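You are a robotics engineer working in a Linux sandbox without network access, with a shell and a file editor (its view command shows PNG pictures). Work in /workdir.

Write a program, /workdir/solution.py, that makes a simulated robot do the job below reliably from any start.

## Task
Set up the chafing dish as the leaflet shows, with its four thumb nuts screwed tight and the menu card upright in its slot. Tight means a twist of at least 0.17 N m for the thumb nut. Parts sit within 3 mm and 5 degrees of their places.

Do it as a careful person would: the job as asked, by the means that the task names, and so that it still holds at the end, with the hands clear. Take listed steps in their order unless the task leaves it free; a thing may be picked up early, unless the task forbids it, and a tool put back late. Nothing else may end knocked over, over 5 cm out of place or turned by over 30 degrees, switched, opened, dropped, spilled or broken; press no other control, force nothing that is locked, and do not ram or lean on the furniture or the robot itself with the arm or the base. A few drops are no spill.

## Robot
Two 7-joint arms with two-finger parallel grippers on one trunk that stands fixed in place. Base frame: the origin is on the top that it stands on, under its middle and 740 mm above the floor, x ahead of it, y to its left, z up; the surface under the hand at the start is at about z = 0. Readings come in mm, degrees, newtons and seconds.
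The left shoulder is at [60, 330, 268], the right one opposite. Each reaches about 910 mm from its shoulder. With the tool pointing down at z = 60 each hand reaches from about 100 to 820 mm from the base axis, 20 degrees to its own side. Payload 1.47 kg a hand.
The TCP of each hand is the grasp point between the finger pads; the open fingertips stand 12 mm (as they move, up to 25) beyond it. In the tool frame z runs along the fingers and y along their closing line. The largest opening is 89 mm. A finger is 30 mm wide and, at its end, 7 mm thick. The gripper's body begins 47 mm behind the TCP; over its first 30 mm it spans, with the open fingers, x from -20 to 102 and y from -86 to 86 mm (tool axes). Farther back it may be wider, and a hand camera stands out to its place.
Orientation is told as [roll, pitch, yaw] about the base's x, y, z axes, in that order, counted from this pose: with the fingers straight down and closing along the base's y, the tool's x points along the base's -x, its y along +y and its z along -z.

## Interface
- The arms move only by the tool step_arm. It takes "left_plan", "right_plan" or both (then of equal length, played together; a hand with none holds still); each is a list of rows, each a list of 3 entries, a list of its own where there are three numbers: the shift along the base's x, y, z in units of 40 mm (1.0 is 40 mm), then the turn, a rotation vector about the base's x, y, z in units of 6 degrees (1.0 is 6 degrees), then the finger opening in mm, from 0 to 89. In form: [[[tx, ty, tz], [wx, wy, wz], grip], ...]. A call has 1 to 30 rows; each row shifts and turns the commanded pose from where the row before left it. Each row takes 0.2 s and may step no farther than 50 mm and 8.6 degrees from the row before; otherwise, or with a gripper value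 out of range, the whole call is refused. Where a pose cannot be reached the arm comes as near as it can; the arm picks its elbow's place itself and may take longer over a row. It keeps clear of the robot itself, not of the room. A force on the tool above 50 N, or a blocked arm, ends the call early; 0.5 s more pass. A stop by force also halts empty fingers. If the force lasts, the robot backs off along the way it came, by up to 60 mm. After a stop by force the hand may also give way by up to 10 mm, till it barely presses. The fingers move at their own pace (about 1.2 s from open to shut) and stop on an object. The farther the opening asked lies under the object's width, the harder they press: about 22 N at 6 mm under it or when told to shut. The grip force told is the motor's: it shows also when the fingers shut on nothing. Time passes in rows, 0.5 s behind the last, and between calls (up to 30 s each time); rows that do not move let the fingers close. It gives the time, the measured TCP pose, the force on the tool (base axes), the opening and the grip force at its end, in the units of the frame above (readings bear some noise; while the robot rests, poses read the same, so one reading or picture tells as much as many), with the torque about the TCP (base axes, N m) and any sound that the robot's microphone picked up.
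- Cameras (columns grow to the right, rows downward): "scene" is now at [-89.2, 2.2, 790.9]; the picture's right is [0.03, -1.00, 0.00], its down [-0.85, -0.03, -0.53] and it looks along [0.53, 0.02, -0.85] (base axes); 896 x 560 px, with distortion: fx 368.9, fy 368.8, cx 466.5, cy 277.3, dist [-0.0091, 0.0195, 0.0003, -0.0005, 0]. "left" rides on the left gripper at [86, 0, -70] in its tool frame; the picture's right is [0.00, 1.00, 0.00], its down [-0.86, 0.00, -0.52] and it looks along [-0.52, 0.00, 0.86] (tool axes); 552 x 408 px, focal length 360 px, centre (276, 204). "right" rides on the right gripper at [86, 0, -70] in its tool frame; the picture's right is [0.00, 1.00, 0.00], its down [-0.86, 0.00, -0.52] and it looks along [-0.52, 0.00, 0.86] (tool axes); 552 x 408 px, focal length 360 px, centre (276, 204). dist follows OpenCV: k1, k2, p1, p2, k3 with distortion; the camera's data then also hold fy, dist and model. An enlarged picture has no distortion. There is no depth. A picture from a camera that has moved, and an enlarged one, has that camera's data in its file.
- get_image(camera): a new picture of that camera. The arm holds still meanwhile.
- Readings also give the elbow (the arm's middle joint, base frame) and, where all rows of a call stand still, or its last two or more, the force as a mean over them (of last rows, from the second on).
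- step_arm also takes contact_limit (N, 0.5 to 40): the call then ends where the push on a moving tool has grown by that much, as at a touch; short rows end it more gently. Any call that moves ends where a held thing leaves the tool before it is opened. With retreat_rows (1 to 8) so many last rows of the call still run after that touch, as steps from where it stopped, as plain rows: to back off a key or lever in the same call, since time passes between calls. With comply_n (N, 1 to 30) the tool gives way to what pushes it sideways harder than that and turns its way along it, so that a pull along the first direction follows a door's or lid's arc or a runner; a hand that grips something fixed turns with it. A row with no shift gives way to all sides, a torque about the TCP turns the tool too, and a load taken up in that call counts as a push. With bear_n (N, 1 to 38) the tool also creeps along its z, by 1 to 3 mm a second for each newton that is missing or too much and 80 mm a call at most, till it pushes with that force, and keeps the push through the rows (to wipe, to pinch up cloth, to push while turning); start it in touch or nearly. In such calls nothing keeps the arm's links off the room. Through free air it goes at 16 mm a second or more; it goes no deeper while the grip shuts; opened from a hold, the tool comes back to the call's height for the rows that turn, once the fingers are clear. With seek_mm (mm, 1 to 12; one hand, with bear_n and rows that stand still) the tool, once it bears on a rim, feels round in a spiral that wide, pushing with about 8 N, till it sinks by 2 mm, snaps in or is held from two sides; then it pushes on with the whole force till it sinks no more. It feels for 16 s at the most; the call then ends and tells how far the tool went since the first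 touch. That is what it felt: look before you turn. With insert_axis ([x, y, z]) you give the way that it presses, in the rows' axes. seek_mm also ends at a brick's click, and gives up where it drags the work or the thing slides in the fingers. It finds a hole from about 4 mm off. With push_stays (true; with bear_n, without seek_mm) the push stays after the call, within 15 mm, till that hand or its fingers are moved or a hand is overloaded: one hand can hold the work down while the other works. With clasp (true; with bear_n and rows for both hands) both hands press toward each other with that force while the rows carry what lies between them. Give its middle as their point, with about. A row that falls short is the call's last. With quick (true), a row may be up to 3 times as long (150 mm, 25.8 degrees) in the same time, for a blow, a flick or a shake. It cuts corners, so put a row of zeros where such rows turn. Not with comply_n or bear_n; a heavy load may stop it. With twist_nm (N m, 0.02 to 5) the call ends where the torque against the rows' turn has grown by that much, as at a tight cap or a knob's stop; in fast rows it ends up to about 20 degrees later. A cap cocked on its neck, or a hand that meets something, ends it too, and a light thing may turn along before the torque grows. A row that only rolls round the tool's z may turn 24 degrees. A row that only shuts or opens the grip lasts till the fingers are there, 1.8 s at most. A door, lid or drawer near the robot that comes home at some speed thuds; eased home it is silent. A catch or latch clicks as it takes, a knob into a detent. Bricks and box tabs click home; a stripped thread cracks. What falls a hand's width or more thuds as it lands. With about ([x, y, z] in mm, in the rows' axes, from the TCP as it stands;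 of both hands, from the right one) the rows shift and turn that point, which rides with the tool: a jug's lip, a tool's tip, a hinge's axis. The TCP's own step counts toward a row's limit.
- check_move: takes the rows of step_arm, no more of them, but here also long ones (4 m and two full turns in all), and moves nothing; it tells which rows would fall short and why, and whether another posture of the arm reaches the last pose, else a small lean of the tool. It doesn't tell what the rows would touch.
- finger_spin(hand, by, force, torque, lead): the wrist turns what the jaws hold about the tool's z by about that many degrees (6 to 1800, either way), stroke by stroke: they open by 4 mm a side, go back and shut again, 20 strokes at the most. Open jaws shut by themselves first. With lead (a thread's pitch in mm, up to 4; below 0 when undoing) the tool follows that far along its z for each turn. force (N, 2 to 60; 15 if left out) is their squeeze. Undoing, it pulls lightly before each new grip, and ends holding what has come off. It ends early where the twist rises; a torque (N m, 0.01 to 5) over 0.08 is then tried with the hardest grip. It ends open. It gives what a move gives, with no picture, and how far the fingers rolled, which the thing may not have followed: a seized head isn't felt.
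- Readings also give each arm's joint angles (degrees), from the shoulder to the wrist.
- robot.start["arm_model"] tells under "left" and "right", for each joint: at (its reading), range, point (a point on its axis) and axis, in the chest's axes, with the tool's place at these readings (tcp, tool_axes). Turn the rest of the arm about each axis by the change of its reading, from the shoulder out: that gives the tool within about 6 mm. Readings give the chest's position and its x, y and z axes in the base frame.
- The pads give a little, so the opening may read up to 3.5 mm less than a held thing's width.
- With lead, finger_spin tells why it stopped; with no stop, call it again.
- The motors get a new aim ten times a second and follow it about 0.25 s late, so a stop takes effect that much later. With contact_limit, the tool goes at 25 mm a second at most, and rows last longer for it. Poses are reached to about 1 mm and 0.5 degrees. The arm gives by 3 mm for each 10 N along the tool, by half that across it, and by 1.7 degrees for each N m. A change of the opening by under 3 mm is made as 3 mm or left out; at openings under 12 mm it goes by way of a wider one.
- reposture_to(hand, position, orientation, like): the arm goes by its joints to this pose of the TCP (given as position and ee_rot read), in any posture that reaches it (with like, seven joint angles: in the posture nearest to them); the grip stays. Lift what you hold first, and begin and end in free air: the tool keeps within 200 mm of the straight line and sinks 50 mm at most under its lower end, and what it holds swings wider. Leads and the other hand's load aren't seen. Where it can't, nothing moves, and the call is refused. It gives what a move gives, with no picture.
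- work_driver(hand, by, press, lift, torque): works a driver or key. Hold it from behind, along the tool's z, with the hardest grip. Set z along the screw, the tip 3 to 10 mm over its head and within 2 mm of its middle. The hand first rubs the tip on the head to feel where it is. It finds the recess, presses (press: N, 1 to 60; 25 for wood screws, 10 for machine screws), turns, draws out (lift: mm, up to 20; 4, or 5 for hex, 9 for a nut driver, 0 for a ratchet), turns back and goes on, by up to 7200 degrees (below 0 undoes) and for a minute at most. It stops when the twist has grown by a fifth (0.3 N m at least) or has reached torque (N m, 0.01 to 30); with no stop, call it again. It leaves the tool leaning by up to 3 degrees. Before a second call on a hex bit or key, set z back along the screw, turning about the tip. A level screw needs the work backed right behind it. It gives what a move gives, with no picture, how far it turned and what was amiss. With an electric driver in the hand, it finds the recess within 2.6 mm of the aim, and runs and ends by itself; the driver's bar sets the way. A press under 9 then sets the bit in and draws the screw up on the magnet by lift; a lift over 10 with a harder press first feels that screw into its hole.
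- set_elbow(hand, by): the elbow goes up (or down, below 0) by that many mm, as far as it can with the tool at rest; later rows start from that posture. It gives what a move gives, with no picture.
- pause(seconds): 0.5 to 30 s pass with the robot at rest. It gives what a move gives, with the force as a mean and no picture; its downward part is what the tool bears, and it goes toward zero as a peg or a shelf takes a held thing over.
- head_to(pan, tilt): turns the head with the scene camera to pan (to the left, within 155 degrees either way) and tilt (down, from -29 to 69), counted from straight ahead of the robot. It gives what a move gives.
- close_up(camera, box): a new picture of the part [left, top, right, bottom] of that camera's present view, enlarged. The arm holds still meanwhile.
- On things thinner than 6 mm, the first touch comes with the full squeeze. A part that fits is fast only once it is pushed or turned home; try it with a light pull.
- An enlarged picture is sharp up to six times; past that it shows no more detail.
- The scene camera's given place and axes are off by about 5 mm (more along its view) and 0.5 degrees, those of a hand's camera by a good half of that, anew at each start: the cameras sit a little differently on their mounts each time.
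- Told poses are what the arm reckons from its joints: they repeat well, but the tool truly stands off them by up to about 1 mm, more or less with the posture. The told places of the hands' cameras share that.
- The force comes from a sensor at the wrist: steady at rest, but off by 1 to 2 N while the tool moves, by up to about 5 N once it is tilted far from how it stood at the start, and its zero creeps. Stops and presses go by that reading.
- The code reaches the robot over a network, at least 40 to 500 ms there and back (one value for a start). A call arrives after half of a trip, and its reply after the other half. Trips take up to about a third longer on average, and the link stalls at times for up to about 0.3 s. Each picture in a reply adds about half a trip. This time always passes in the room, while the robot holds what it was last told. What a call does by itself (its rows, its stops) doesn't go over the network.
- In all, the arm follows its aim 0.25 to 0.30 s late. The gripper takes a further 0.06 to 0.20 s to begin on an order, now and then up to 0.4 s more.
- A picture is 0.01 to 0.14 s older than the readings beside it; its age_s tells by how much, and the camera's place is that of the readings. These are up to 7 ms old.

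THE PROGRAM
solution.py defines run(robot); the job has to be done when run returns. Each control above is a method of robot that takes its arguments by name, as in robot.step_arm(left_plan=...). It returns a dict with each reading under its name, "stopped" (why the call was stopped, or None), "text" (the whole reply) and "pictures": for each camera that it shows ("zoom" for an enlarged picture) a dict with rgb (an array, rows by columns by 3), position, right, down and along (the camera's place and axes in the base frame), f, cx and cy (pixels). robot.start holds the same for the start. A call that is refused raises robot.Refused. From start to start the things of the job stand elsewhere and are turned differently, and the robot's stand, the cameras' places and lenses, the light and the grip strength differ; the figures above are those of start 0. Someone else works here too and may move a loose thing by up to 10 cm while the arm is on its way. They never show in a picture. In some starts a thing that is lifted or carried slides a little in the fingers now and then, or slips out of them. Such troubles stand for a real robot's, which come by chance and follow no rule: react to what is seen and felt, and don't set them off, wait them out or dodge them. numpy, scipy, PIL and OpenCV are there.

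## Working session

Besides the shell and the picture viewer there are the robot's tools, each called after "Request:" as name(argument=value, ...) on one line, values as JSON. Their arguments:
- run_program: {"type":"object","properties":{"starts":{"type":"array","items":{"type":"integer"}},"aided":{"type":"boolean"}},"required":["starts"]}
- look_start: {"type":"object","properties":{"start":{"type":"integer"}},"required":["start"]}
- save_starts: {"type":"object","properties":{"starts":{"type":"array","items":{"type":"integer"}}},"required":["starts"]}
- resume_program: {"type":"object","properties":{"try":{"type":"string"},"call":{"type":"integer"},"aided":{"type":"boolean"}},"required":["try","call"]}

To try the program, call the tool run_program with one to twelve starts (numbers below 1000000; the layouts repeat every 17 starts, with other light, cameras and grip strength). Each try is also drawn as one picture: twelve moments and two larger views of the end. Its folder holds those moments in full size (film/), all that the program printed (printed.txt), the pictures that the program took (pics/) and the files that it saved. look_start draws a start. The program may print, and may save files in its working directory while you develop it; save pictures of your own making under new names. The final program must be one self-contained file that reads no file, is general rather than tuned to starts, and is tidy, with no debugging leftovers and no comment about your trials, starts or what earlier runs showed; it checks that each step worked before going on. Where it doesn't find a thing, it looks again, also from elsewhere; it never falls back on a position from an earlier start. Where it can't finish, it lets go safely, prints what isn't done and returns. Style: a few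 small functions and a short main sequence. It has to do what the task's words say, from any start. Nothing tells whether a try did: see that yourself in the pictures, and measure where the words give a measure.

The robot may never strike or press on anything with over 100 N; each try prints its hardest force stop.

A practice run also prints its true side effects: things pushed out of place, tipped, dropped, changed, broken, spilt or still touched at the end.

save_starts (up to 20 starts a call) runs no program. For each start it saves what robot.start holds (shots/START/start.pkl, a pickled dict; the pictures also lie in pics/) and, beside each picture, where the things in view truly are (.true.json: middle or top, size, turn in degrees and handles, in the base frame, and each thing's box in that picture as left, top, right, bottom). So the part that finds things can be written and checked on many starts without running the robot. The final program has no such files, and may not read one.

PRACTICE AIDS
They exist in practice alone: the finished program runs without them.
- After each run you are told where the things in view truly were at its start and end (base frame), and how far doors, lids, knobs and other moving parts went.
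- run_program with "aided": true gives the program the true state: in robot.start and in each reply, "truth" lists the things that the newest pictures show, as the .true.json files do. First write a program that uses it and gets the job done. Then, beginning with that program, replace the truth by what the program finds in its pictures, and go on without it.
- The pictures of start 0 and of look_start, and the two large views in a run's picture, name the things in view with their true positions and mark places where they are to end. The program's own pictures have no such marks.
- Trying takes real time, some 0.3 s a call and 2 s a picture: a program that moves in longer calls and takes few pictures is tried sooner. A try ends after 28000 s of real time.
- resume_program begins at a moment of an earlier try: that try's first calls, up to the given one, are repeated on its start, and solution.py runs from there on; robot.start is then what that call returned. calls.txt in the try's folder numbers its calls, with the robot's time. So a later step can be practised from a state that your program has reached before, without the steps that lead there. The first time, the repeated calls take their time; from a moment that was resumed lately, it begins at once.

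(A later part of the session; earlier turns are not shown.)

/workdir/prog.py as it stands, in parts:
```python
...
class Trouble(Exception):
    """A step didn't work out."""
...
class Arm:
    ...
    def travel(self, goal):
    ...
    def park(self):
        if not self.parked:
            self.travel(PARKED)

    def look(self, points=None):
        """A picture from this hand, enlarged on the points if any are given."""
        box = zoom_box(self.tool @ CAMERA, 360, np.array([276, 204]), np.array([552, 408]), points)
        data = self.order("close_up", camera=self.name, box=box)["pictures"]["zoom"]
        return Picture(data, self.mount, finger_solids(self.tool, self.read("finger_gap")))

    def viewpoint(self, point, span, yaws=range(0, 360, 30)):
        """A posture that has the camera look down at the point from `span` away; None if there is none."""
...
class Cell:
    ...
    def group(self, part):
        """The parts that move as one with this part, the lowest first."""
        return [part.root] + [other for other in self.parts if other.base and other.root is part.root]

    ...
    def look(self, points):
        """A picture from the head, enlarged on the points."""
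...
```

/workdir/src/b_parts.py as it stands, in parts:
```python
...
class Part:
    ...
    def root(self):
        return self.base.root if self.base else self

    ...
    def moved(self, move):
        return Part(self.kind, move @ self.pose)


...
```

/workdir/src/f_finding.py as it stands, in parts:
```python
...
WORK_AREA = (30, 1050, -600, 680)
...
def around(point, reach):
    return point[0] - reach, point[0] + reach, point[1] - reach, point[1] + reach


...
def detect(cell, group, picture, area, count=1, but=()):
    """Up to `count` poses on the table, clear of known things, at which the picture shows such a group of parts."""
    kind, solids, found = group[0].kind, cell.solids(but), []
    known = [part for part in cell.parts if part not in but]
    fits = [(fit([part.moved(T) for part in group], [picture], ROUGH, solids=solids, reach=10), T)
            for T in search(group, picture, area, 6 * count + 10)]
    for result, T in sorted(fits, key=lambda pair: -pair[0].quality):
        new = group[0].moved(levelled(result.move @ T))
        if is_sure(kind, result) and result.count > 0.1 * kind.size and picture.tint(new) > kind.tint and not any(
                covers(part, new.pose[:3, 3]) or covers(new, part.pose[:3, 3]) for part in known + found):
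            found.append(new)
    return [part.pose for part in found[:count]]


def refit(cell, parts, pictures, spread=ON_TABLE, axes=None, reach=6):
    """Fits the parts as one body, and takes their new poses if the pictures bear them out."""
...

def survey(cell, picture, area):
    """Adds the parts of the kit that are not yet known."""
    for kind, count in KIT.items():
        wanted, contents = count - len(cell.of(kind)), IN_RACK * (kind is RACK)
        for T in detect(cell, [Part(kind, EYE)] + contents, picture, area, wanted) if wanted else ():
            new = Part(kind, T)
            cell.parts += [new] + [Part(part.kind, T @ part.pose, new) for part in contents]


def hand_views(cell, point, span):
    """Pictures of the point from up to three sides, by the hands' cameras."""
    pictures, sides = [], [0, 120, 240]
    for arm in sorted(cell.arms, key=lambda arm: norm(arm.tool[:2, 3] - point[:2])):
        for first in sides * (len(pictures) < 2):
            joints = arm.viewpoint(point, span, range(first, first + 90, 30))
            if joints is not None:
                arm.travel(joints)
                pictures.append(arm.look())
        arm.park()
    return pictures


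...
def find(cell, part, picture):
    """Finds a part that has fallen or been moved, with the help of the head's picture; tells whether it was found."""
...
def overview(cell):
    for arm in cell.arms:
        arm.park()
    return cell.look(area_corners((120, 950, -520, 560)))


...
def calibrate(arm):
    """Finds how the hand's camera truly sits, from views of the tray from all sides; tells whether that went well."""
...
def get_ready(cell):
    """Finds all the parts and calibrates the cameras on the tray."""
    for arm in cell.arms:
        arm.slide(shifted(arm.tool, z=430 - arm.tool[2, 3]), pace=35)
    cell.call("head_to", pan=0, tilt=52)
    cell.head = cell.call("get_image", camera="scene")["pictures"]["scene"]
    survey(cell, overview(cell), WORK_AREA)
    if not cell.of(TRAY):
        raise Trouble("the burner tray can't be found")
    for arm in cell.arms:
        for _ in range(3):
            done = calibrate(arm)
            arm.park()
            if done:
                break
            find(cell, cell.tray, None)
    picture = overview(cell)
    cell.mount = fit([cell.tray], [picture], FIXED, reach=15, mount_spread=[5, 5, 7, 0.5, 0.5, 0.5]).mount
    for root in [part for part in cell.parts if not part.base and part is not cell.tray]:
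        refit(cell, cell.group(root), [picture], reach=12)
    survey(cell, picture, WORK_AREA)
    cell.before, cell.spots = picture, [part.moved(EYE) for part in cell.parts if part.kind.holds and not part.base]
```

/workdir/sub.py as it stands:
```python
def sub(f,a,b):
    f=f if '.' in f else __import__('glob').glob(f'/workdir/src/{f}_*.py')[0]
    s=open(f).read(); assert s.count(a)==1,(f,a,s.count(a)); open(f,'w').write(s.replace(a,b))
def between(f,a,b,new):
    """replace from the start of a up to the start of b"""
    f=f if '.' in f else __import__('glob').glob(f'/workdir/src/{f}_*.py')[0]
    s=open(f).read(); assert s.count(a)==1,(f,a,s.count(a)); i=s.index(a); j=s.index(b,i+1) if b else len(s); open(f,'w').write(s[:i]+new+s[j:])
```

```bash
cd /workdir && cat src/h_steps.py src/i_job.py dev.py; cat ev.sh ll.sh sub.py build.sh
```

```text
# ---------------------------------------------------------------- the steps

TIGHT = 0.27
SLOT = pose(0, -102, 12)


def loose_parts(cell, kind):
    return [part for part in cell.of(kind) if part.root is not cell.tray]


def fetch(cell, seat):
    """Takes up a part for the seat, one that has fallen on other things first; tells which arm has it."""
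    for _ in range(3):
        loose = loose_parts(cell, seat.kind)
        astray = [part for part in loose if not part.base and (part.pose[2, 3] > 1 or lean(part.pose) > 1)]
        for parts in filter(None, [[part] for part in astray] + [[part for part in loose if part not in astray]]):
            plan = plan_move(cell, parts, seat.pose, seat.depth + 60)
            if plan:
                pick(plan)
                return plan.arm
            if relay(cell, parts[0], seat):
                review(cell)
                break
        else:
            break
    raise Trouble(f"no {seat.kind.name} can be brought to its place")


def lies_in(part, seat, slack, tilt=4):
    """Whether the part lies in the seat, within this many mm and degrees."""
    turns = [turn_between(seat.pose @ pose(yaw=yaw), part.pose) for yaw in turns_of(part.kind)]
    return distance(part.pose, seat.pose) < slack and min(map(norm, turns)) < tilt + 7.5 * (not part.kind.period)


def play(kind):
    """How far from its seat a part may seem to be: those that the seat doesn't centre are held to less."""
    return 2.3 if kind in (DISH, LID) else 4.5


def note_seated(part, seat):
    turn = min(turns_of(part.kind), key=lambda yaw: norm(turn_between(seat.pose @ pose(yaw=yaw), part.pose)))
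    part.pose = levelled(part.pose, seat.pose[2, 3]) if part.kind in (DISH, LID) else seat.pose @ pose(yaw=turn)
    part.base, part.lost = seat.base, False


def inspect(arm, seat, part, turn=0):
    """Sees that the part sits in its seat, and notes it as seated."""
    picture = arm.look()
    sight(arm, seat.base, picture)
    part.pose = seat.pose @ pose(yaw=turn)
    if not (refit(arm.cell, [part], [picture], [3, 3, 0.5, 0.3, 0.3, 3]) and lies_in(part, seat, play(part.kind))):
        raise missing(part)
    note_seated(part, seat)


def put_part(cell, seat):
    for part in loose_parts(cell, seat.kind):
        if lies_in(part, seat, play(part.kind)):
            return note_seated(part, seat)
    arm = fetch(cell, seat)
    part, turn = arm.load, deliver(arm, seat)
    part.lost = True
    withdraw(arm)
    inspect(arm, seat, part, turn)


def spin_tight(arm, seat):
    """Spins the nut between the fingers down its stud till it is tight."""
    upright = from_above(0, 0, 5, 0, 24.5)[4].grasp
    for _ in range(6):
        reply = arm.order("finger_spin", hand=arm.name, by=1080, force=15, torque=TIGHT, lead=1)
        arm.opening = float(arm.read("finger_gap"))
        if "torque asked" in (reply["stopped"] or ""):
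            return
        level = max(arm.tool[2, 3], (seat.pose @ upright)[2, 3])
        glide(arm, pose(*seat.pose[:2, 3], level, heading(-arm.tool[:3, 0])) @ DOWN)
    raise Trouble("the thumb nut doesn't get tight")


def put_nut(cell, seat):
    start = Seat(NUT, seat.base, seat.local @ pose(z=5), 4, 2.5)
    nut, arm = next((nut for nut in loose_parts(cell, NUT) if lies_in(nut, start, 8, 10)), None), None
    if not nut:
        arm = fetch(cell, start)
        nut = arm.load
        deliver(arm, start)
        arm.load, nut.lost = None, True
        if lean(arm.tool @ DOWN) > 3:
            withdraw(arm)
            arm.park()
            arm = None
    if not arm:
        nut.pose = levelled(start.pose, np.clip(nut.pose[2, 3], seat.pose[2, 3], start.pose[2, 3]))
        plan = plan_move(cell, [nut], nut.pose, RISE, [hold for hold in NUT.holds if lean(hold.grasp @ DOWN) < 1])
        if not plan:
            raise Trouble("the thumb nut can't be reached from straight above")
        approach(plan)
        arm = plan.arm
    spin_tight(arm, seat)
    withdraw(arm)
    inspect(arm, seat, nut)


def beside_slot(cell, y, z, gap):
    """Brings a hand to the slot's side of the stand, the fingers' narrow sides at y and their tips at z on the tray."""
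    ways = []
    for arm, tilt in product(cell.arms, (0, 8, -8)):
        local = pose(0, y, z, 90, tilt) @ DOWN @ pose(x=15.5, z=-fingertip(gap))
        way = arm.access(cell.tray.pose @ local, gap, 60, arm.room())
        if way:
            ways.append((way.cost + abs(tilt) + 10 * arm.parked, arm, local, way.joints))
    if not ways:
        raise Trouble("the slot's side of the stand can't be reached")
    _, arm, local, joints = min(ways, key=lambda way: way[0])
    for other in cell.arms:
        if other is not arm:
            other.park()
    arm.travel(joints)
    arm.stay(gap=gap)
    sight(arm, cell.tray, arm.look())
    glide(arm, cell.tray.pose @ local, contact_limit=4)
    return arm


def along_tray(arm, y):
    return shifted(arm.tool, *y * arm.cell.tray.pose[:3, 1])


def leaning_seat(cell):
    """The seat in which the card is wedged in the slot, leaning out for the hand to clear the frame; None if none."""
    ways = []
    for angle in (15, 17, 19):
        sunk = (4.8 - 4 * np.cos(np.radians(angle))) / np.sin(np.radians(angle))
        local = SLOT @ pose(y=-2.4, z=12, roll=angle) @ pose(y=2, z=-sunk)
        seat = Seat(CARD, cell.tray, shifted(local, y=0.7), sunk, 1)
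        plan = plan_move(cell, cell.of(CARD), shifted(seat.pose, *cell.tray.pose[:3, 1]), seat.depth + 60)
        if plan and plan.cost < 38:
            ways.append((plan.cost + angle, seat))
    return min(ways, key=lambda way: way[0])[1] if ways else None


def nudge_stand(cell, by):
    """Pushes the stand a little away from its slot's side."""
    arm = beside_slot(cell, -118, 4, 60)
    glide(arm, along_tray(arm, 6 + by), pace=4, contact_limit=40)
    move_all(cell.group(cell.tray), pose(*by * cell.tray.pose[:3, 1]))
    glide(arm, along_tray(arm, -8))
    withdraw(arm)
    sight(arm, cell.tray, arm.look())
    review(cell)


def wedge(arm, seat):
    """Lowers the leaning card into the slot's mouth."""
    if lower(arm, seat.pose[2, 3], 3) > seat.slack:
        arm.slide(along_tray(arm, -2), pace=0.5, bear_n=3, **PRESS)


def put_card(cell, seat):
    """Leans the card into the slot's mouth, as the frame leaves the hand no room over it, then pushes it upright."""
    card = cell.of(CARD)[0]
    if not lies_in(card, seat, 15, 30):
        while not (leaning := leaning_seat(cell)):
            if lean(card.pose) > 30 or cell.nudged >= 40:
                raise Trouble("the menu card can't be brought to its slot")
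            cell.nudged += 20
            nudge_stand(cell, 20)
        arm = fetch(cell, leaning)
        deliver(arm, leaning, wedge)
        card.lost = True
        withdraw(arm)
    arm = beside_slot(cell, -126, 60, 20)
    arm.slide(along_tray(arm, 21), pace=1.5, contact_limit=3)
    glide(arm, along_tray(arm, -5))
    card.pose = seat.pose
    glide(arm, shifted(arm.tool, z=25))
    glide(arm, along_tray(arm, 18))
    arm.slide(shifted(arm.tool, z=-22), pace=2, contact_limit=4)
    withdraw(arm)
    inspect(arm, seat, card)


# ---------------------------------------------------------------- the job

def steps(cell):
    """The seats of each of the leaflet's steps, in its order."""
    tray, frame, pan = cell.tray, cell.of(FRAME)[0], cell.of(PAN)[0]
    yield [Seat(CAN, tray, pose(x, 0, 12), 12, 6) for x in (-55, 55)]
    yield [Seat(LEG, tray, pose(x, y, 12), 22, 5) for x, y in SOCKETS]
    yield [Seat(FRAME, tray, pose(z=112), 21, 7)]
    yield [Seat(NUT, frame, pose(x, y, 12), 9, 7.5) for x, y in SOCKETS]
    yield [Seat(PAN, frame, pose(z=-31), 43, 12)]
    yield [Seat(DISH, pan, pose(x, 0, 3), 67, 12) for x in (-53, 53)]
    yield [Seat(LID, pan, inv(pan.pose) @ dish.pose @ pose(z=56), 8, 3.5) for dish in cell.of(DISH)]
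    yield [Seat(CARD, tray, SLOT, 12, 2)]


def open_seats(cell):
    """The seats that are not yet filled, in the leaflet's order and the farthest first."""
    for seats in steps(cell):
        for seat in sorted(seats, key=lambda seat: -norm(seat.pose[:2, 3])):
            if not any(part.base is seat.base and distance(part.pose, seat.pose) < 10 for part in cell.of(seat.kind)):
                yield seat


def fill(cell, seat):
    """Gets a part into the seat, starting afresh after each mishap."""
    put = {NUT: put_nut, CARD: put_card}.get(seat.kind, put_part)
    for _ in range(7):
        try:
            clear_hands(cell)
            review(cell)
            return put(cell, seat)
        except Trouble as trouble:
            print(f"Trying again: {trouble}")
    raise Trouble(f"the {seat.kind.name} couldn't be seated")


def run(robot):
    cell = Cell(robot)
    try:
        get_ready(cell)
        while seat := next(open_seats(cell), None):
            fill(cell, seat)
    except Trouble as trouble:
        print(f"Not done: {trouble}")
    with suppress(Trouble):
        clear_hands(cell)
"""dev harness: logging proxy, overlays, state pickles"""
import sys,time,pickle,os,traceback,importlib
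import numpy as np, cv2
import prog as P
np.set_printoptions(precision=2,suppress=True,linewidth=200)
LOG=None; N=[0]; TRUTH={}
def log(*a):
    global LOG
    if LOG is None: LOG=open('log.txt','w')
    print(*a,file=LOG,flush=True)
def fmt(T):
    e=P.Rotation.from_matrix(T[:3,:3]).as_euler('xyz',degrees=True)
    return '(%.1f %.1f %.1f|%.1f %.1f %.1f)'%(*T[:3,3],*e)
class Proxy:
    def __init__(s,robot): s.r=robot; s.start=robot.start; s.Refused=robot.Refused; s.t0=time.time(); s.keep(robot.start)
    def keep(s,r):
        for t in r.get('truth') or []:
            if isinstance(t,dict): TRUTH.setdefault('last',[]).append(t)
    def __getattr__(s,name):
        def f(**k):
            N[0]+=1; d={}
            for a,v in k.items():
                if a.endswith('_plan'):
                    v2=np.array([r[0]+r[1] for r in v]).sum(0)*[40,40,40,6,6,6]; d[a[0]]=f'{len(v)}x{v2.round(1)} g{v[-1][2]:.0f}'
                elif a in('like','orientation','position','box'): d[a[:3]]=np.round(v).astype(int).tolist()
                else: d[a]=v
            head=f'#{N[0]} {name} '+' '.join(f'{a}={v}' for a,v in d.items())
            try: r=getattr(s.r,name)(**k)
            except s.r.Refused as e: log(head,'REFUSED',e); raise
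            h=k.get('hand') or ('left' if 'left_plan' in k else 'right' if 'right_plan' in k else None)
            TRUTH['last']=[]; s.keep(r)
            if h:
                extra=[l for l in r['text'].split('\n') if not any(l.startswith(p) for p in('time','left_','right_','chest','head pan','truth'))]
                if 'leant' in r['text']: log('== LEANT')
                log(head,f"\n     t{r.get('time')}/{time.time()-s.t0:.0f}",r.get(h+'_position'),r.get(h+'_ee_rot'),'F',r.get(h+'_force'),'M',r.get(h+'_wrist_torque'),'gap',r.get(h+'_finger_gap'),r.get(h+'_finger_force'),*extra)
            else: log(head)
            return r
        return f
def draw(im,pic,parts,col,solids=()):
    for u,v in pic.edges(parts,solids)[1]:
        if abs(u)<5000 and abs(v)<5000: cv2.circle(im,(int((u-.5)*16),int((v-.5)*16)),14,col,-1,cv2.LINE_AA,4)
_init=P.Picture.__init__
def init(s,data,*a,**k):
    _init(s,data,*a,**k); s.im=data['rgb'][:,:,::-1].copy(); s.n=N[0]; s.args=({k:v for k,v in data.items()},a); s.truth=TRUTH.get('last') or []
P.Picture.__init__=init
_refit=P.refit; SAVE=[True]
_fit=P.fit; LAST=[None]
def fit(*a,**k):
    LAST[0]=_fit(*a,**k); LAST.append(LAST[0]); return LAST[0]
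P.fit=fit
def near(part,truth):
    c=P.apply(P.inv(part.pose),part.corners); c=P.apply(part.pose,(c.min(0)+c.max(0))/2)
    t=[a for a in truth if a.get('name','').endswith(part.kind.name)]
    if not t: return ''
    a=min(t,key=lambda a:P.norm(c-a['centre'])); per=part.kind.period or 1
    return f"err{(c-a['centre']).round(1)} yaw{(P.heading(part.pose[:3,0])-a['yaw']+per/2)%per-per/2:.1f} tilt{a['tilt']}"
def refit(cell,parts,pictures,*a,**k):
    before=[p.moved(P.EYE) for p in parts]; t=time.time()
    if SAVE[0]:
        os.makedirs('o',exist_ok=True)
        if SAVE[0]=='all': pickle.dump(dict(parts=pack(before),others=pack([p for p in cell.parts if p not in parts]),pics=[p.args for p in pictures],a=a,k=k),open(f'o/{N[0]:04d}_{parts[0].kind.name.split()[-1]}.pkl','wb'))
    del LAST[1:]; r=_refit(cell,parts,pictures,*a,**k); f=max(LAST[1:],key=P.QUALITY)
    after=[p.moved(f.move) for p in before]
    log('   fit',parts[0].kind.name,len(parts),'OK' if r else 'FAIL',f'q{f.quality:.2f} n{f.count}',fmt(after[0].pose),'d',after[0].pose[:3,3]-before[0].pose[:3,3],P.turn_between(P.EYE,f.move),near(after[0],pictures[-1].truth),f'{time.time()-t:.1f}s',*(['mount',fmt(f.mount)] if 'mount_spread' in k else []))
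    if SAVE[0]:
        for pic in pictures:
            draw(pic.im,pic,after,(0,0,255) if r else (255,0,255),cell.solids(but=parts)); cv2.imwrite(f'o/{pic.n:04d}.jpg',pic.im)
    return r
P.refit=refit
KINDS={k.name:k for k in vars(P).values() if isinstance(k,P.Kind)}
def pack(parts): return [dict(vars(p),kind=p.kind.name,base=parts.index(p.base) if p.base in parts else None) for p in parts]
def unpack(ps):
    out=[P.Part(KINDS[p['kind']],p['pose']) for p in ps]
    for q,p in zip(out,ps):
        vars(q).update({k:v for k,v in p.items() if k not in('kind','base','seated')})
        if p.get('base') is not None: q.base=out[p['base']]
    return out
def save(cell,name):
    os.makedirs('s',exist_ok=True)
    d=dict(parts=pack(cell.parts),mount=cell.mount,head=cell.head,state={k:v for k,v in cell.state.items() if k not in('pictures','truth')},n=N[0],
      arms=[(a.mount,a.opening,cell.parts.index(a.load) if a.load else None,a.carried,a.width) for a in cell.arms],extra={k:v for k,v in vars(cell).items() if k not in('robot','state','parts','arms','mount','head')})
    pickle.dump(d,open(f's/{name}.pkl','wb')); log('== SAVED',name,'at call',N[0])
class Fake:
    Refused=Exception
def load(robot,path):
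    d=pickle.load(open(path if path[0]=='/' else '/workdir/runs/'+path,'rb'))
    if robot is None: robot=Fake(); robot.start=d['state']
    cell=P.Cell.__new__(P.Cell); cell.robot=robot; cell.state={**d['state'],**robot.start}; cell.parts=unpack(d['parts']); cell.mount,cell.head=d['mount'],d['head']
    vars(cell).update(d.get('extra',{}))
    cell.arms=[P.Arm(cell,n) for n in P.SIDES]; N[0]=d['n']
    for a,(m,o,l,c,*w) in zip(cell.arms,d['arms']): a.width=(w or [0])[0]; a.mount,a.opening,a.load,a.carried=m,o,None if l is None else cell.parts[l],c
    return cell
def guard(fn):
    def run(robot):
        try: fn(Proxy(robot))
        except Exception as e:
            log(traceback.format_exc()); print('EXC',repr(e))
    return run
def resume(robot):
    """loads the saved state whose time is that of robot.start"""
    import glob
    k=os.getcwd().split('_start')[-1].split('_')[0]
    best=None
    for f in sorted(glob.glob(f'/workdir/runs/*_start{k}/s/*.pkl'),reverse=True):
        st=pickle.load(open(f,'rb'))['state']
        e=sum(abs(np.array(st[h+'_joint angles'])-robot.start[h+'_joint angles']).sum() for h in P.SIDES)+abs(st['time']-robot.start['time'])*.2
        if best is None or e<best[0]: best=e,f
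    log('resume',best); return load(robot,best[1])

_plan=P.plan_move
def plan_move(cell,parts,goal,*a,**k):
    t=time.time(); plan=_plan(cell,parts,goal,*a,**k)
    if plan: log('== PLAN',plan.part.kind.name,plan.arm.name,round(plan.cost),fmt(plan.hold.grasp@P.DOWN),plan.joints.round(),round(time.time()-t,1))
    else: log('== NO PLAN',parts[0].kind.name,fmt(goal),round(time.time()-t,1))
    return plan
P.plan_move=plan_move
_detect=P.detect
def detect(cell,group,picture,area,*a,**k):
    t=time.time(); r=_detect(cell,group,picture,area,*a,**k)
    log('   detect',group[0].kind.name,np.round(area),[fmt(T) for T in r[:4]],f'{time.time()-t:.1f}s')
    if SAVE[0]:
        os.makedirs('o',exist_ok=True)
        for T in r: draw(picture.im,picture,[p.moved(T) for p in group],(0,255,0))
        cv2.imwrite(f'o/{picture.n:04d}.jpg',picture.im)
        if SAVE[0]=='all': pickle.dump(dict(parts=pack(group),others=pack(cell.parts),pics=[picture.args],a=(area,*a),k=k),open(f'o/{picture.n:04d}_detect.pkl','wb'))
    return r
P.detect=detect

def _print(*a): log('== PRINT',*a)
SKIP=[]; DROP={}; RNG=[None]
def short(kind): return kind.name.split()[-1]
def job(cell,until=None):
    RNG[0]=np.random.default_rng(int(abs(sum(cell.state['left_joint angles']))*1000+time.time())%99999); skipped=[]; last=None
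    while True:
        seat=next((s for s in P.open_seats(cell) if short(s.kind) not in SKIP and not any(k is s.kind and P.distance(T,s.pose)<9 for k,T in skipped)),None)
        if not seat or seat.kind is until: break
        if seat.kind is not last: P.clear_hands(cell); save(cell,short(seat.kind)); last=seat.kind
        try: P.fill(cell,seat); log('== DONE',seat.kind.name,'call',N[0],'t',cell.state['time'])
        except P.Trouble as e:
            log('== FAILED',e); print('FAILED',e); save(cell,'failed')
            if not DROP or short(seat.kind) not in('can','nut','lid','card'): break
            P.clear_hands(cell); skipped.append((seat.kind,seat.pose))
            bad=[p for p in cell.of(seat.kind) if p.lost] or P.loose_parts(cell,seat.kind)[:1]
            for p in bad:
                p.lost=False; p.kind=P.Kind('junk',p.kind.size,0,p.kind.edges,p.kind.solids,p.kind.hulls); KINDS['junk']=p.kind
    P.clear_hands(cell)
def full(until=None):
    @guard
    def run(robot):
        P.print=_print; SAVE[0]='all'; cell=P.Cell(robot); P.get_ready(cell); job(cell,until)
    return run
def resumed(until=None):
    @guard
    def run(robot):
        P.print=_print; SAVE[0]='all'; job(resume(robot),until)
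    return run

_carry=P.carry; DROPPED=[]
def carry(arm,goal,rise):
    """lets go of the load somewhere on its way, to practise recovery"""
    part=arm.load
    if part not in DROPPED and P.distance(part.pose,goal)>120:
        DROPPED.append(part)
        if RNG[0].random()<DROP.get(short(part.kind),0):
            path=[arm.joints]+arm.route(P.way_over(arm,goal,rise)[1])
            dense=np.vstack([np.linspace(a,b,int(abs(a-b)[:6].max()/1.5)+2) for a,b in zip(path,path[1:])]); i=RNG[0].integers(len(dense))
            if i>2: arm.travel(dense[i])
            d=(P.link_frames(arm.side,dense[min(i+5,len(dense)-1)])[7]-arm.tool)[:3,3]/4/40
            arm.cell.call('step_arm',**{arm.name+'_plan':[[d.tolist(),[0,0,0],min(89,arm.width+14)]]*4})
            arm.cell.call('step_arm',**{arm.name+'_plan':[[[0,0,0],[0,0,0],0]]}); part.pose=arm.tool@arm.carried
            log('== INJECT',part.kind.name,fmt(part.pose)); raise P.Trouble('injected drop')
    return _carry(arm,goal,rise)
P.carry=carry
def truths(kind,pics):
    return sorted({(tuple(a['centre']),a['yaw'],a['tilt']) for p in pics for a in p.truth if a.get('name','').endswith(kind.name)})
_any=P.search_anyhow; PICS=[None]
def search_anyhow(kind,pictures,point,*a):
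    PICS[0]=pictures; return _any(kind,pictures,point,*a)
P.search_anyhow=search_anyhow
_make=P.make_out
def make_out(cell,part,point):
    t=time.time(); r=_make(cell,part,point); pics=PICS[0]; seen=r and P.Part(part.kind,r[1])
    log('== MAKE',part.kind.name,point.round(),len(pics)-1,*([f'q{r[0]:.2f}',seen.middle.round(1),f'lean{P.lean(r[1]):.0f}'] if r else ['NONE']),'truth',min(truths(part.kind,pics),key=lambda a:P.norm(a[0]-(seen.middle if r else point)),default=None),f'{time.time()-t:.0f}s')
    pickle.dump(dict(parts=pack([part]),others=pack([p for p in cell.parts if p is not part]),pics=[p.args for p in pics],a=(point,),truth=truths(part.kind,pics)),open(f'o/{pics[0].n:04d}_make.pkl','wb'))
    for pic in pics:
        if r: draw(pic.im,pic,[seen],(0,0,255),cell.solids(but=[part]))
        cv2.imwrite(f'o/{pic.n:04d}.jpg',pic.im)
    return r
P.make_out=make_out
_places=P.changed_places
def changed_places(cell,part,picture):
    r=_places(cell,part,picture); log('== PLACES',part.kind.name,'lost' if part.lost else 'doubted',part.middle.round(),[p.round().astype(int).tolist() for p in r],'truth',[t for t in truths(part.kind,[picture]) if not any(P.norm(p.middle-t[0])<9 for p in cell.of(part.kind) if p is not part)])
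    im=picture.im.copy(); im[P.differences(cell.before,picture),2]=255; os.makedirs('o',exist_ok=True); cv2.imwrite(f'o/{picture.n:04d}.jpg',im)
    pickle.dump(dict(parts=pack([part]),others=pack([p for p in cell.parts if p is not part]),pics=[cell.before.args,picture.args]),open(f'o/{picture.n:04d}_diff.pkl','wb'))
    return r
P.changed_places=changed_places

_check=P.check_load
def check_load(arm):
    before=arm.load.moved(P.EYE); pics=[]; look=arm.look
    def spy(*a): pics.append(look(*a)); return pics[-1]
    arm.look=spy; ok=False
    try: _check(arm); ok=True
    finally:
        del arm.look
        if pics:
            pic,part=pics[0],arm.load; solids=arm.cell.solids(but=[part]); f=_fit([part],[pic],np.full(6,.01),solids=solids,reach=1)
            log('   load',part.kind.name,'OK' if ok else 'FAIL',f'q{f.quality:.2f} n{f.count}',fmt(part.pose),'d',part.pose[:3,3]-before.pose[:3,3],P.turn_between(before.pose,part.pose),near(part,pic.truth))
            draw(pic.im,pic,[part],(0,0,255) if ok else (255,0,255),solids); cv2.imwrite(f'o/{pic.n:04d}.jpg',pic.im)
            pickle.dump(dict(parts=pack([before]),others=pack([p for p in arm.cell.parts if p is not part]),pics=[pic.args],a=([1.5,.3,5,2,6,2],),k=dict(axes=P.finger_axes(arm),reach=8)),open(f'o/{pic.n:04d}_load.pkl','wb'))
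P.check_load=check_load
# ev.sh GLOB [pattern]: the events of runs
for d in /workdir/runs/$1; do echo "-- $(basename $d)"; awk '/^#/{n=substr($1,2)} /^==/{sub(/^== /,""); print n, $0} /^Traceback/{t=1} t{print}' $d/log.txt | grep -Ev "${X:-SAVED}" | grep -E "${2:-.}" | sed -e 's/Trying again: //' -e 's/  */ /g' -e 's/\.0\b//g' -e 's/, / /g'| cut -c1-${W:-200}; done
# ll.sh RUN FROM TO : compact log of calls FROM..TO
awk -v a=$2 -v b=$3 '/^#/{n=substr($1,2)+0} n>=a&&n<=b' /workdir/runs/$1/log.txt | sed -e 's/ *\(left\|right\) joints allow[^]]*\]//' -e 's/; the commanded pose is now the measured one//' -e 's/stopped in row \([0-9]*\) ([a-z]* hand):/STOP\1/' -e 's/the force on the tool changed by as much as was asked/touch/' -e 's/step_arm //' -e 's/reposture_to hand=/rep /' -e 's/pos=.*lik=//' -e 's/close_up camera=/pic /' -e 's/ box=.*//' -e 's/, / /g' -e 's/ M \[[^]]*\]//' -e 's/\/[0-9]* \[/ [/' -e 's/ [0-9.]*s$//' -e 's/  */ /g' | awk '/^#/{if(l)print l; l=$0; next} /^ t[0-9]/{l=l" ->"$0; next} {if(l)print l; l=""; print}END{if(l)print l}' | cut -c1-${W:-260}
def sub(f,a,b):
    f=f if '.' in f else __import__('glob').glob(f'/workdir/src/{f}_*.py')[0]
    s=open(f).read(); assert s.count(a)==1,(f,a,s.count(a)); open(f,'w').write(s.replace(a,b))
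def between(f,a,b,new):
    """replace from the start of a up to the start of b"""
    f=f if '.' in f else __import__('glob').glob(f'/workdir/src/{f}_*.py')[0]
    s=open(f).read(); assert s.count(a)==1,(f,a,s.count(a)); i=s.index(a); j=s.index(b,i+1) if b else len(s); open(f,'w').write(s[:i]+new+s[j:])
cd /workdir; cat src/[a-z]_*.py > prog.py
```

```bash
cd /workdir && grep -n "detect" runs/024_start13/log.txt | cut -c1-250 | head -20; ls runs/024_start13/o | head -30; ls shots | head -50; cat sv.py
```

```text
12:   detect burner tray [  30 1050 -600  680] ['(553.5 98.3 0.0|0.0 0.0 84.2)'] 9.0s
13:   detect leaflet [  30 1050 -600  680] ['(358.0 -27.5 0.0|0.0 0.0 94.0)'] 9.3s
14:   detect rack [  30 1050 -600  680] ['(727.4 114.3 0.0|0.0 0.0 88.0)'] 21.8s
15:   detect pan frame [  30 1050 -600  680] ['(688.1 -240.3 0.0|0.0 0.0 90.4)'] 5.9s
16:   detect water pan [  30 1050 -600  680] ['(479.8 -256.6 0.0|0.0 0.0 92.9)'] 4.7s
17:   detect food dish [  30 1050 -600  680] ['(360.5 527.9 0.0|0.0 0.0 157.8)', '(468.8 356.0 0.0|0.0 0.0 5.8)'] 6.8s
18:   detect dish lid [  30 1050 -600  680] ['(609.8 365.1 0.0|0.0 0.0 9.7)', '(611.8 555.8 0.0|0.0 0.0 14.2)'] 6.9s
19:   detect fuel can [  30 1050 -600  680] ['(750.2 443.2 0.0|0.0 0.0 -0.0)', '(743.2 576.6 0.0|0.0 0.0 -0.0)'] 1.7s
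20:   detect thumb nut [  30 1050 -600  680] ['(673.7 117.5 0.0|0.0 0.0 -0.0)', '(670.6 60.9 0.0|0.0 0.0 0.0)', '(740.8 377.6 0.0|0.0 0.0 0.0)', '(793.5 382.2 0.0|0.0 0.0 -0.0)'] 1.5s
411:   detect burner tray [410. 670. -35. 225.] [] 0.6s
412:   detect burner tray [410. 670. -35. 225.] [] 1.1s
424:   detect burner tray [410. 670. -35. 225.] [] 0.6s
425:   detect burner tray [410. 670. -35. 225.] [] 1.0s
437:   detect burner tray [410. 670. -35. 225.] [] 0.6s
438:   detect burner tray [410. 670. -35. 225.] [] 1.1s
450:   detect burner tray [410. 670. -35. 225.] [] 0.7s
451:   detect burner tray [410. 670. -35. 225.] [] 1.2s
463:   detect burner tray [410. 670. -35. 225.] [] 0.6s
464:   detect burner tray [410. 670. -35. 225.] [] 1.1s
476:   detect burner tray [410. 670. -35. 225.] [] 0.7s
0007.jpg
0007_detect.pkl
0009.jpg
0009_tray.pkl
0011.jpg
0011_tray.pkl
0013.jpg
0013_tray.pkl
0015.jpg
0015_tray.pkl
0018.jpg
0018_tray.pkl
0020.jpg
0020_tray.pkl
0022.jpg
0022_tray.pkl
0024.jpg
0024_tray.pkl
0026.jpg
0026_can.pkl
0026_dish.pkl
0026_frame.pkl
0026_leaflet.pkl
0026_lid.pkl
0026_nut.pkl
0026_pan.pkl
0026_rack.pkl
0030.jpg
0030_can.pkl
0032.jpg
0
1
10
11
12
13
14
15
16
2
3
4
5
6
7
8
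9
"""offline survey test: sv.py RUNDIR..."""
import sys,json,glob,time,pickle,re
from prog import *
import prog as P
from tv import truth
np.set_printoptions(precision=2,suppress=True,linewidth=200)
class R:
    Refused=Exception
    start={'pictures':{'scene':None},**{f'{h}_joint angles':PARKED for h in SIDES}}
def pic_of(run):
    f=sorted(glob.glob(f'runs/{run}/pics/*_zoom.json'))[0]; d=json.load(open(f)); d['rgb']=cv2.imread(f[:-4]+'png')[:,:,::-1]
    cell=Cell(R()); return cell,Picture(d,EYE,[s for a in cell.arms for s in a.solids]),d
def draw(im,pic,parts,col,solids=()):
    for u,v in pic.edges(parts,solids)[1]:
        if abs(u)<5000 and abs(v)<5000: cv2.circle(im,(int((u-.5)*16),int((v-.5)*16)),14,col,-1,cv2.LINE_AA,4)
def test(run):
    cell,pic,d=pic_of(run); t=time.process_time(); survey(cell,pic,WORK_AREA); t=time.process_time()-t
    tr=truth(int(run.split('start')[1].split('_')[0])); out=[]
    for k,n in KIT.items():
        if len(cell.of(k))!=n: out.append(f'MISSING {k.name}')
    for p in cell.parts:
        c=(p.corners.min(0)+p.corners.max(0))/2
        e=min([norm(c[:2]-a['centre'][:2]) for a in tr if a['name'].endswith(p.kind.name)] or [-1])
        if e>25 and p.kind is not NUT: out.append(f'OFF {p.kind.name} {e:.0f}')
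    im=d['rgb'][:,:,::-1].copy(); draw(im,pic,cell.parts,(0,255,0)); cv2.imwrite(f'v/{run}.jpg',im)
    return f'{run} {t:.0f}s {out}'
if __name__=='__main__':
    from multiprocessing import Pool
    for r in Pool(2).imap(test,sys.argv[1:]): print(r,flush=True)
```

```bash
cd /workdir && python -c "
import cv2
im=cv2.imread('runs/024_start13/o/0007.jpg'); print(im.shape)
cv2.imwrite('v/a.png',cv2.resize(im,None,fx=1.5,fy=1.5,interpolation=cv2.INTER_CUBIC))"; cat tv.py; ls runs | tr '\n' ' '; du -sh runs; df -h /workdir | tail -1
```

```text
(563, 896, 3)
import sys,time,pickle,json
from prog import *
def draw(im,pic,kind,T,col=(0,0,255),solids=(),s=1):
    for u,v in pic.edges(kind,T,solids)[1]*s:
        if abs(u)<5000 and abs(v)<5000: cv2.circle(im,(int(u),int(v)),1,col,-1)
def truth(i):
    d={}
    for c in ['scene','left','right']:
        for t in json.load(open(f'/workdir/shots/{i%17}/pics/000_{c}.true.json'))['things']: d[(t['name'],tuple(t['centre']))]=t
    return list(d.values())
if __name__=='__main__':
  ims=[]
  for i in map(int,sys.argv[1:]):
    d=pickle.load(open(f'runs/008_start{i}/scene.pkl','rb'))[3]; pic=Picture(d); im=d['rgb'][:,:,::-1].copy(); tr=truth(i)
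    for kind,n in {**KIT,EASEL:1}.items():
        t=time.time(); c=search(kind,pic,(50,1000,-550,650),count=n+3); t=time.time()-t
        F=[fit(kind,T,[pic],np.array([30,30,4,.5,.5,15]),reach=10) for T in c]; out=[]
        for f in F:
            ctr=apply(f.pose,[0,-11,0] if kind is TRAY else [0,0,0]); e=min([norm(ctr[:2]-a['centre'][:2]) for a in tr if a['name']==kind.name] or [-1])
            out.append(f'{f.quality:.2f}/{e:.0f}')
        for f in sorted(F,key=lambda f:-f.quality)[:n]: draw(im,pic,kind,f.pose)
        print(i,kind.name,f'{t:.1f}s',*out)
    ims.append(im)
  cv2.imwrite('v/a.png',np.vstack([np.hstack(ims[k:k+2]) for k in range(0,len(ims),2)]))
002_start1 003_start0 004_start0 005_start14 005_start15 005_start19 005_start2 005_start31 005_start32 006_start0 007_start0 008_start0 008_start1 008_start14 008_start15 008_start2 008_start3 008_start5 008_start9 009_start0 009_start5 010_start0 010_start5 011_start0 012_start0 013_start0 013_start3 013_start5 013_start9 014_start1 014_start13 014_start22 014_start5 015_start1 015_start13 015_start22 015_start5 016_start13 016_start30 016_start39 016_start5 017_start13 017_start30 017_start39 017_start5 018_start1 019_start0 019_start10 019_start3 019_start4 019_start6 019_start7 019_start8 019_start9 020_start0 020_start1 020_start3 020_start9 021_start1 021_start4 021_start5 021_start9 022_start9 023_start9 024_start10 024_start13 024_start6 024_start7 3.4G	runs
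/dev/vda        252G  4.9G   77G   6% /
```

View /workdir/v/a.png

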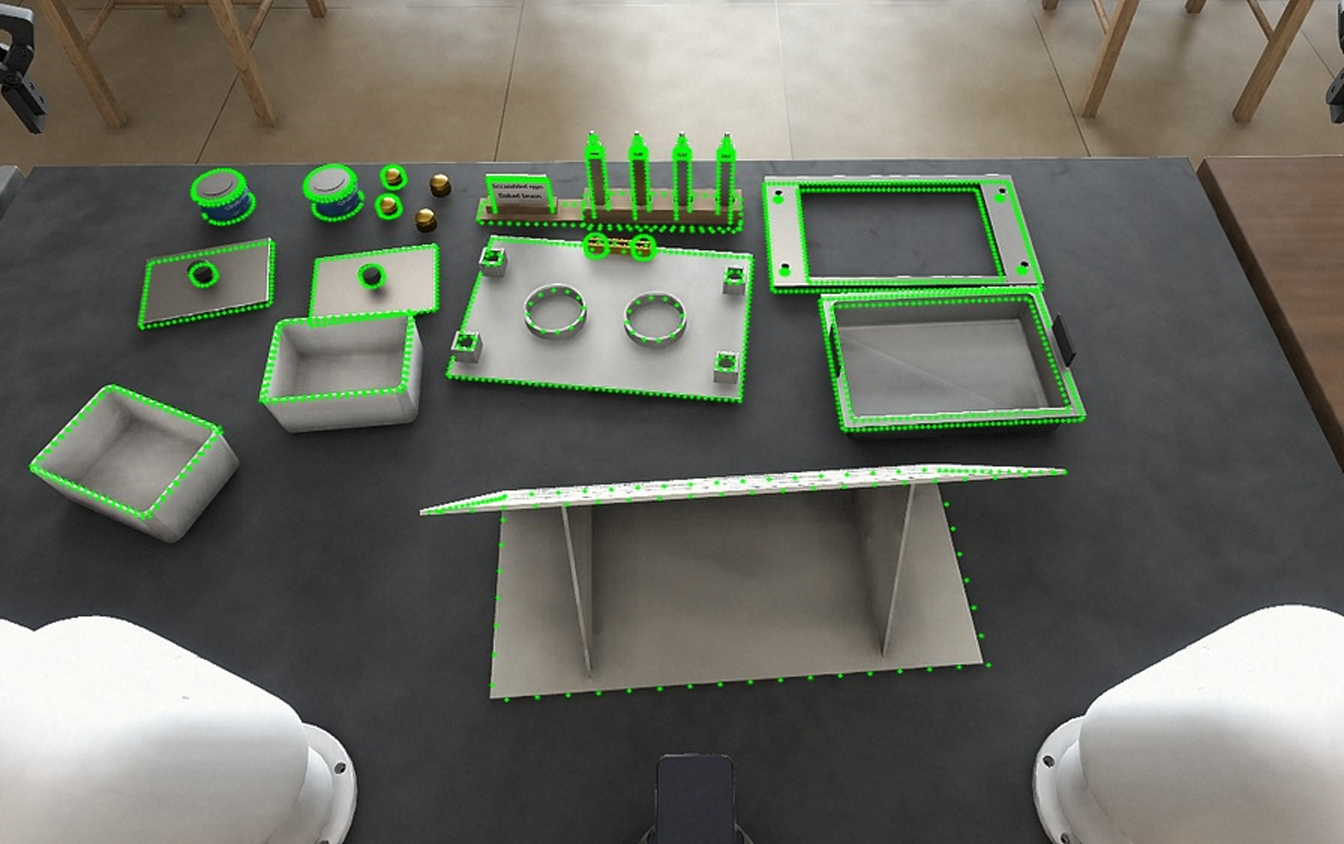

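```bash
cd /workdir && grep -h "fit thumb nut" runs/02[0-4]*/log.txt | awk '{print $5,$6,$7}' | sort | uniq -c | sort -k3 | awk '{printf "%s %s %s %s; ", $1,$2,$3,$4} END{print ""}' | cut -c1-3500; grep -A0 "fit thumb nut" runs/024_start13/log.txt | cut -c1-160 | head
```

```text
1 FAIL q0.26 n32; 5 OK q0.40 n32; 7 OK q0.43 n32; 4 OK q0.46 n32; 1 OK q0.47 n14; 3 OK q0.49 n32; 2 OK q0.51 n32; 2 OK q0.54 n32; 7 OK q0.57 n32; 6 OK q0.60 n32; 1 OK q0.63 n32; 1 FAIL q0.64 n8; 1 OK q0.66 n32; 3 OK q0.69 n32; 4 OK q0.71 n32; 1 OK q0.74 n32; 1 FAIL q0.77 n10; 1 OK q0.77 n32; 3 OK q0.80 n32; 3 OK q0.83 n32; 7 OK q0.86 n32; 6 OK q0.91 n32; 
   fit thumb nut 1 FAIL q0.64 n8 (654.6 109.8 -0.0|0.0 -0.0 -0.0) d [-19.1   -7.67  -0.  ] [0. 0. 0.] err[-101.4 -200.2   -0.5] yaw-0.0 tilt0 0.0s
   fit thumb nut 1 FAIL q0.77 n10 (650.4 55.6 -0.0|0.0 -0.0 0.0) d [-20.2   -5.36  -0.  ] [0. 0. 0.] err[-105.6 -254.4   -0.5] yaw0.0 tilt0 0.0s
   fit thumb nut 1 OK q0.46 n32 (723.5 368.1 -0.0|-0.0 -0.0 0.0) d [-17.3   -9.53  -0.  ] [0. 0. 0.] err[-45.5  -2.9  -0.5] yaw0.0 tilt0 0.0s
   fit thumb nut 1 FAIL q0.26 n32 (786.7 376.7 -0.0|0.0 0.0 -0.0) d [-6.81 -5.45 -0.  ] [0. 0. 0.] err[17.7  5.7 -0.5] yaw-0.0 tilt0 0.0s
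```

```bash
cd /workdir && cat mo.py rec.py hits.py | head -80; ls runs/023_start9 runs/023_start9/s; cat runs/024_start13/printed.txt | head
```

```text
"""mo.py RUN n1 n2 ... : montage of overlay pictures -> v/a.png"""
import sys,cv2,numpy as np,os
run=sys.argv[1]; ims=[]
for a in sys.argv[2:]:
    if '_' in a: run=a; continue
    im=cv2.imread(f'/workdir/runs/{run}/o/{int(a):04d}.jpg'); h=int(os.environ.get('H',408))
    im=cv2.resize(im,(im.shape[1]*h//im.shape[0],h),interpolation=cv2.INTER_AREA); cv2.putText(im,a,(4,16),0,.6,(0,255,255),2); ims.append(im)
n=int(os.environ.get('N',2)); rows=[np.hstack(ims[i:i+n]) for i in range(0,len(ims),n)]; w=max(r.shape[1] for r in rows)
cv2.imwrite('/workdir/v/a.png',np.vstack([np.pad(r,((0,0),(0,w-r.shape[1]),(0,0))) for r in rows]))
"""offline access to recorded fits"""
import dev,pickle,glob,sys,cv2,numpy as np
from prog import *
import prog as P
def rec(f):
    d=pickle.load(open(f,'rb')); d['parts']=dev.unpack(d['parts']); d['others']=dev.unpack(d['others']); d['pics']=[Picture(a,*b) for a,b in d['pics']]; return d
def show(ims,n=3,out='v/a.png',s=1):
    ims=[cv2.resize(a,(int(552*s),int(408*s)),interpolation=cv2.INTER_AREA if s<1 else cv2.INTER_CUBIC) for a in ims]
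    while len(ims)%n: ims.append(0*ims[0])
    cv2.imwrite(out,np.vstack([np.hstack(ims[i:i+n]) for i in range(0,len(ims),n)]))
def side(pic,T,R,Z,s=8):
    """picture laid on the plane through the part's axis that faces the camera (x>0 toward the camera) and across it"""
    e=apply(inv(T),pic.pose[:3,3]); a=heading(e); out=[]
    for b in (a,a+90):
        X,Zs=np.meshgrid(np.arange(-R,R,1/s),np.arange(Z[1],Z[0],-1/s))
        uv=(pic.project(apply(T@pose(yaw=b),np.stack([X,0*X,Zs],-1)))-.5).astype('f')
        im=cv2.remap(pic.im,uv,None,cv2.INTER_CUBIC)
        for x in range(-R,R,5):
            for z in range(0,Z[1],5): cv2.circle(im,(int((x+R)*s),int((Z[1]-z)*s)),1+(x%10==0 and z%10==0),(0,0,255),-1)
        out.append(im)
    return out
def lp(f,cal=pickle.load(open('/workdir/cal0.pkl','rb'))):
    p=pickle.load(open(f,'rb')); st=p['state']; h=min(('left','right'),key=lambda h:norm(np.array(st[h+'_position'])-p['position']))
    return Picture(p,from_twist(cal[h=='left']))
if __name__=='__main__':
    ims=[]
    for f in sys.argv[1:]:
        d=rec(f); k=dict(d['k']); solids=[s for p in d['others'] for s in p.solids]
        r=fit(d['parts'],d['pics'],*d['a'],solids=solids,**k); after=[p.moved(r.move) for p in d['parts']]
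        print(f[-30:],f'q{r.quality:.2f} n{r.count}',dev.fmt(after[0].pose),(after[0].pose-d['parts'][0].pose)[:3,3],turn_between(EYE,r.move))
        dev.draw(d['pics'][-1].im,d['pics'][-1],after,(0,0,255),solids); ims.append(d['pics'][-1].im)
    show(ims,4 if len(ims)>6 else 3,s=.75 if len(ims)>6 else 1)
"""hits.py pkl... : refit recorded fits, draw hits (green) and misses (red)"""
from rec import *
import os
def redo(f,spread=None,**kw):
    d=rec(f if f[0]=='r' else glob.glob(f'runs/{f}*.pkl')[0]); k={**d['k'],**kw}; solids=[s for p in d['others'] for s in p.solids]
    a=d['a'] if spread is None else (spread,)
    r=fit(d['parts'],d['pics'],*a,solids=solids,**k); after=[p.moved(r.move) for p in d['parts']]; ims=[]; qs=[]
    for pic in d['pics']:
        pts,n,off,found=pic.match(after,1,solids); hit=found&(abs(off)<np.maximum(.7,1.1/pic.scale(pts))); qs.append(f'{hit.sum()}/{len(hit)}')
        for (u,v),h in zip(pic.project(pts),hit): cv2.circle(pic.im,(int((u-.5)*16),int((v-.5)*16)),22,(0,255,0) if h else (0,0,255),-1,cv2.LINE_AA,4)
        ims.append(pic.im)
    print(f[-26:],f'q{r.quality:.2f}',*qs,dev.fmt(after[0].pose),(after[0].pose-d['parts'][0].pose)[:3,3],turn_between(EYE,r.move))
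    return ims
def mont(ims,n=2,h=408):
    ims=[cv2.resize(im,(im.shape[1]*h//im.shape[0],h),interpolation=cv2.INTER_AREA) for im in ims]
    rows=[np.hstack(ims[i:i+n]) for i in range(0,len(ims),n)]; w=max(r.shape[1] for r in rows)
    cv2.imwrite('/workdir/v/a.png',np.vstack([np.pad(r,((0,0),(0,w-r.shape[1]),(0,0))) for r in rows]))
if __name__=='__main__': mont([im for f in sys.argv[1:] for im in redo(f)],int(os.environ.get('N',2)),int(os.environ.get('H',408)))
runs/023_start9:
calls.txt
film
film.png
log.txt
o
pics
printed.txt
s
solution.py

runs/023_start9/s:
card.pkl
lid.pkl
FAILED the leg couldn't be seated
```

```bash
cd /workdir && cat > /tmp/e.py <<'EOF'
from sub import *
sub('f','''    """Up to `count` poses on the table, clear of known things, at which the picture shows such a group of parts."""''','''    """Poses on the table, clear of known things, at which the picture shows such a group of parts; the surest first."""''')
sub('f','''    return [part.pose for part in found[:count]]''','''    return [part.pose for part in found]''')
between('f','def survey(','def hand_views','''def lacking(cell):
    """The kinds of which not all parts are known."""
    return [kind for kind, count in KIT.items() if len(cell.of(kind)) < count]


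def survey(cell, picture, look, area):
    """Adds the parts of the kit that are not yet known; a nut only once a closer look bears it out."""
    for kind in lacking(cell):
        contents = IN_RACK * (kind is RACK)
        for T in detect(cell, [Part(kind, EYE)] + contents, picture, area, KIT[kind]):
            new = Part(kind, T)
            if kind in lacking(cell) and (kind is not NUT or refit(cell, [new], [look(new.corners)], reach=4)):
                cell.parts += [new] + [Part(part.kind, T @ part.pose, new) for part in contents]


def sweep(cell):
    """Looks over the table with the hands' cameras for the parts that the head doesn't see."""
    for arm in cell.arms:
        for y, x in product((100, 300, 500), (300, 500, 700)):
            point = np.array([x, -arm.side * y, 0])
            if set(lacking(cell)) - {EASEL} and (joints := arm.viewpoint(point, 450)) is not None:
                arm.travel(joints)
                survey(cell, arm.look(), arm.look, around(point, 200))
        arm.park()


''')
between('f','    survey(cell, overview(cell), WORK_AREA)',None,'''    survey(cell, overview(cell), cell.look, WORK_AREA)
    sweep(cell)
    if TRAY in lacking(cell):
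        raise Trouble("the burner tray can't be found")
    for arm in cell.arms:
        for _ in range(3):
            done = calibrate(arm)
            arm.park()
            if done:
                break
            find(cell, cell.tray, None)
    cell.before = overview(cell)
    cell.mount = fit([cell.tray], [cell.before], FIXED, reach=15, mount_spread=[5, 5, 7, 0.5, 0.5, 0.5]).mount
    cell.parts = [part for part in cell.parts if part is cell.tray or not part.root.kind.holds
                  and refit(cell, cell.group(part), [cell.before], reach=12)]
    survey(cell, cell.before, cell.look, WORK_AREA)
    sweep(cell)
    cell.spots = [part.moved(EYE) for part in cell.parts if part.kind.holds and not part.base]


''')
EOF
python /tmp/e.py; sed -n '/^def get_ready/,$p' src/f_finding.py
```

```text
def get_ready(cell):
    """Finds all the parts and calibrates the cameras on the tray."""
    for arm in cell.arms:
        arm.slide(shifted(arm.tool, z=430 - arm.tool[2, 3]), pace=35)
    cell.call("head_to", pan=0, tilt=52)
    cell.head = cell.call("get_image", camera="scene")["pictures"]["scene"]
    survey(cell, overview(cell), cell.look, WORK_AREA)
    sweep(cell)
    if TRAY in lacking(cell):
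        raise Trouble("the burner tray can't be found")
    for arm in cell.arms:
        for _ in range(3):
            done = calibrate(arm)
            arm.park()
            if done:
                break
            find(cell, cell.tray, None)
    cell.before = overview(cell)
    cell.mount = fit([cell.tray], [cell.before], FIXED, reach=15, mount_spread=[5, 5, 7, 0.5, 0.5, 0.5]).mount
    cell.parts = [part for part in cell.parts if part is cell.tray or not part.root.kind.holds
                  and refit(cell, cell.group(part), [cell.before], reach=12)]
    survey(cell, cell.before, cell.look, WORK_AREA)
    sweep(cell)
    cell.spots = [part.moved(EYE) for part in cell.parts if part.kind.holds and not part.base]
```

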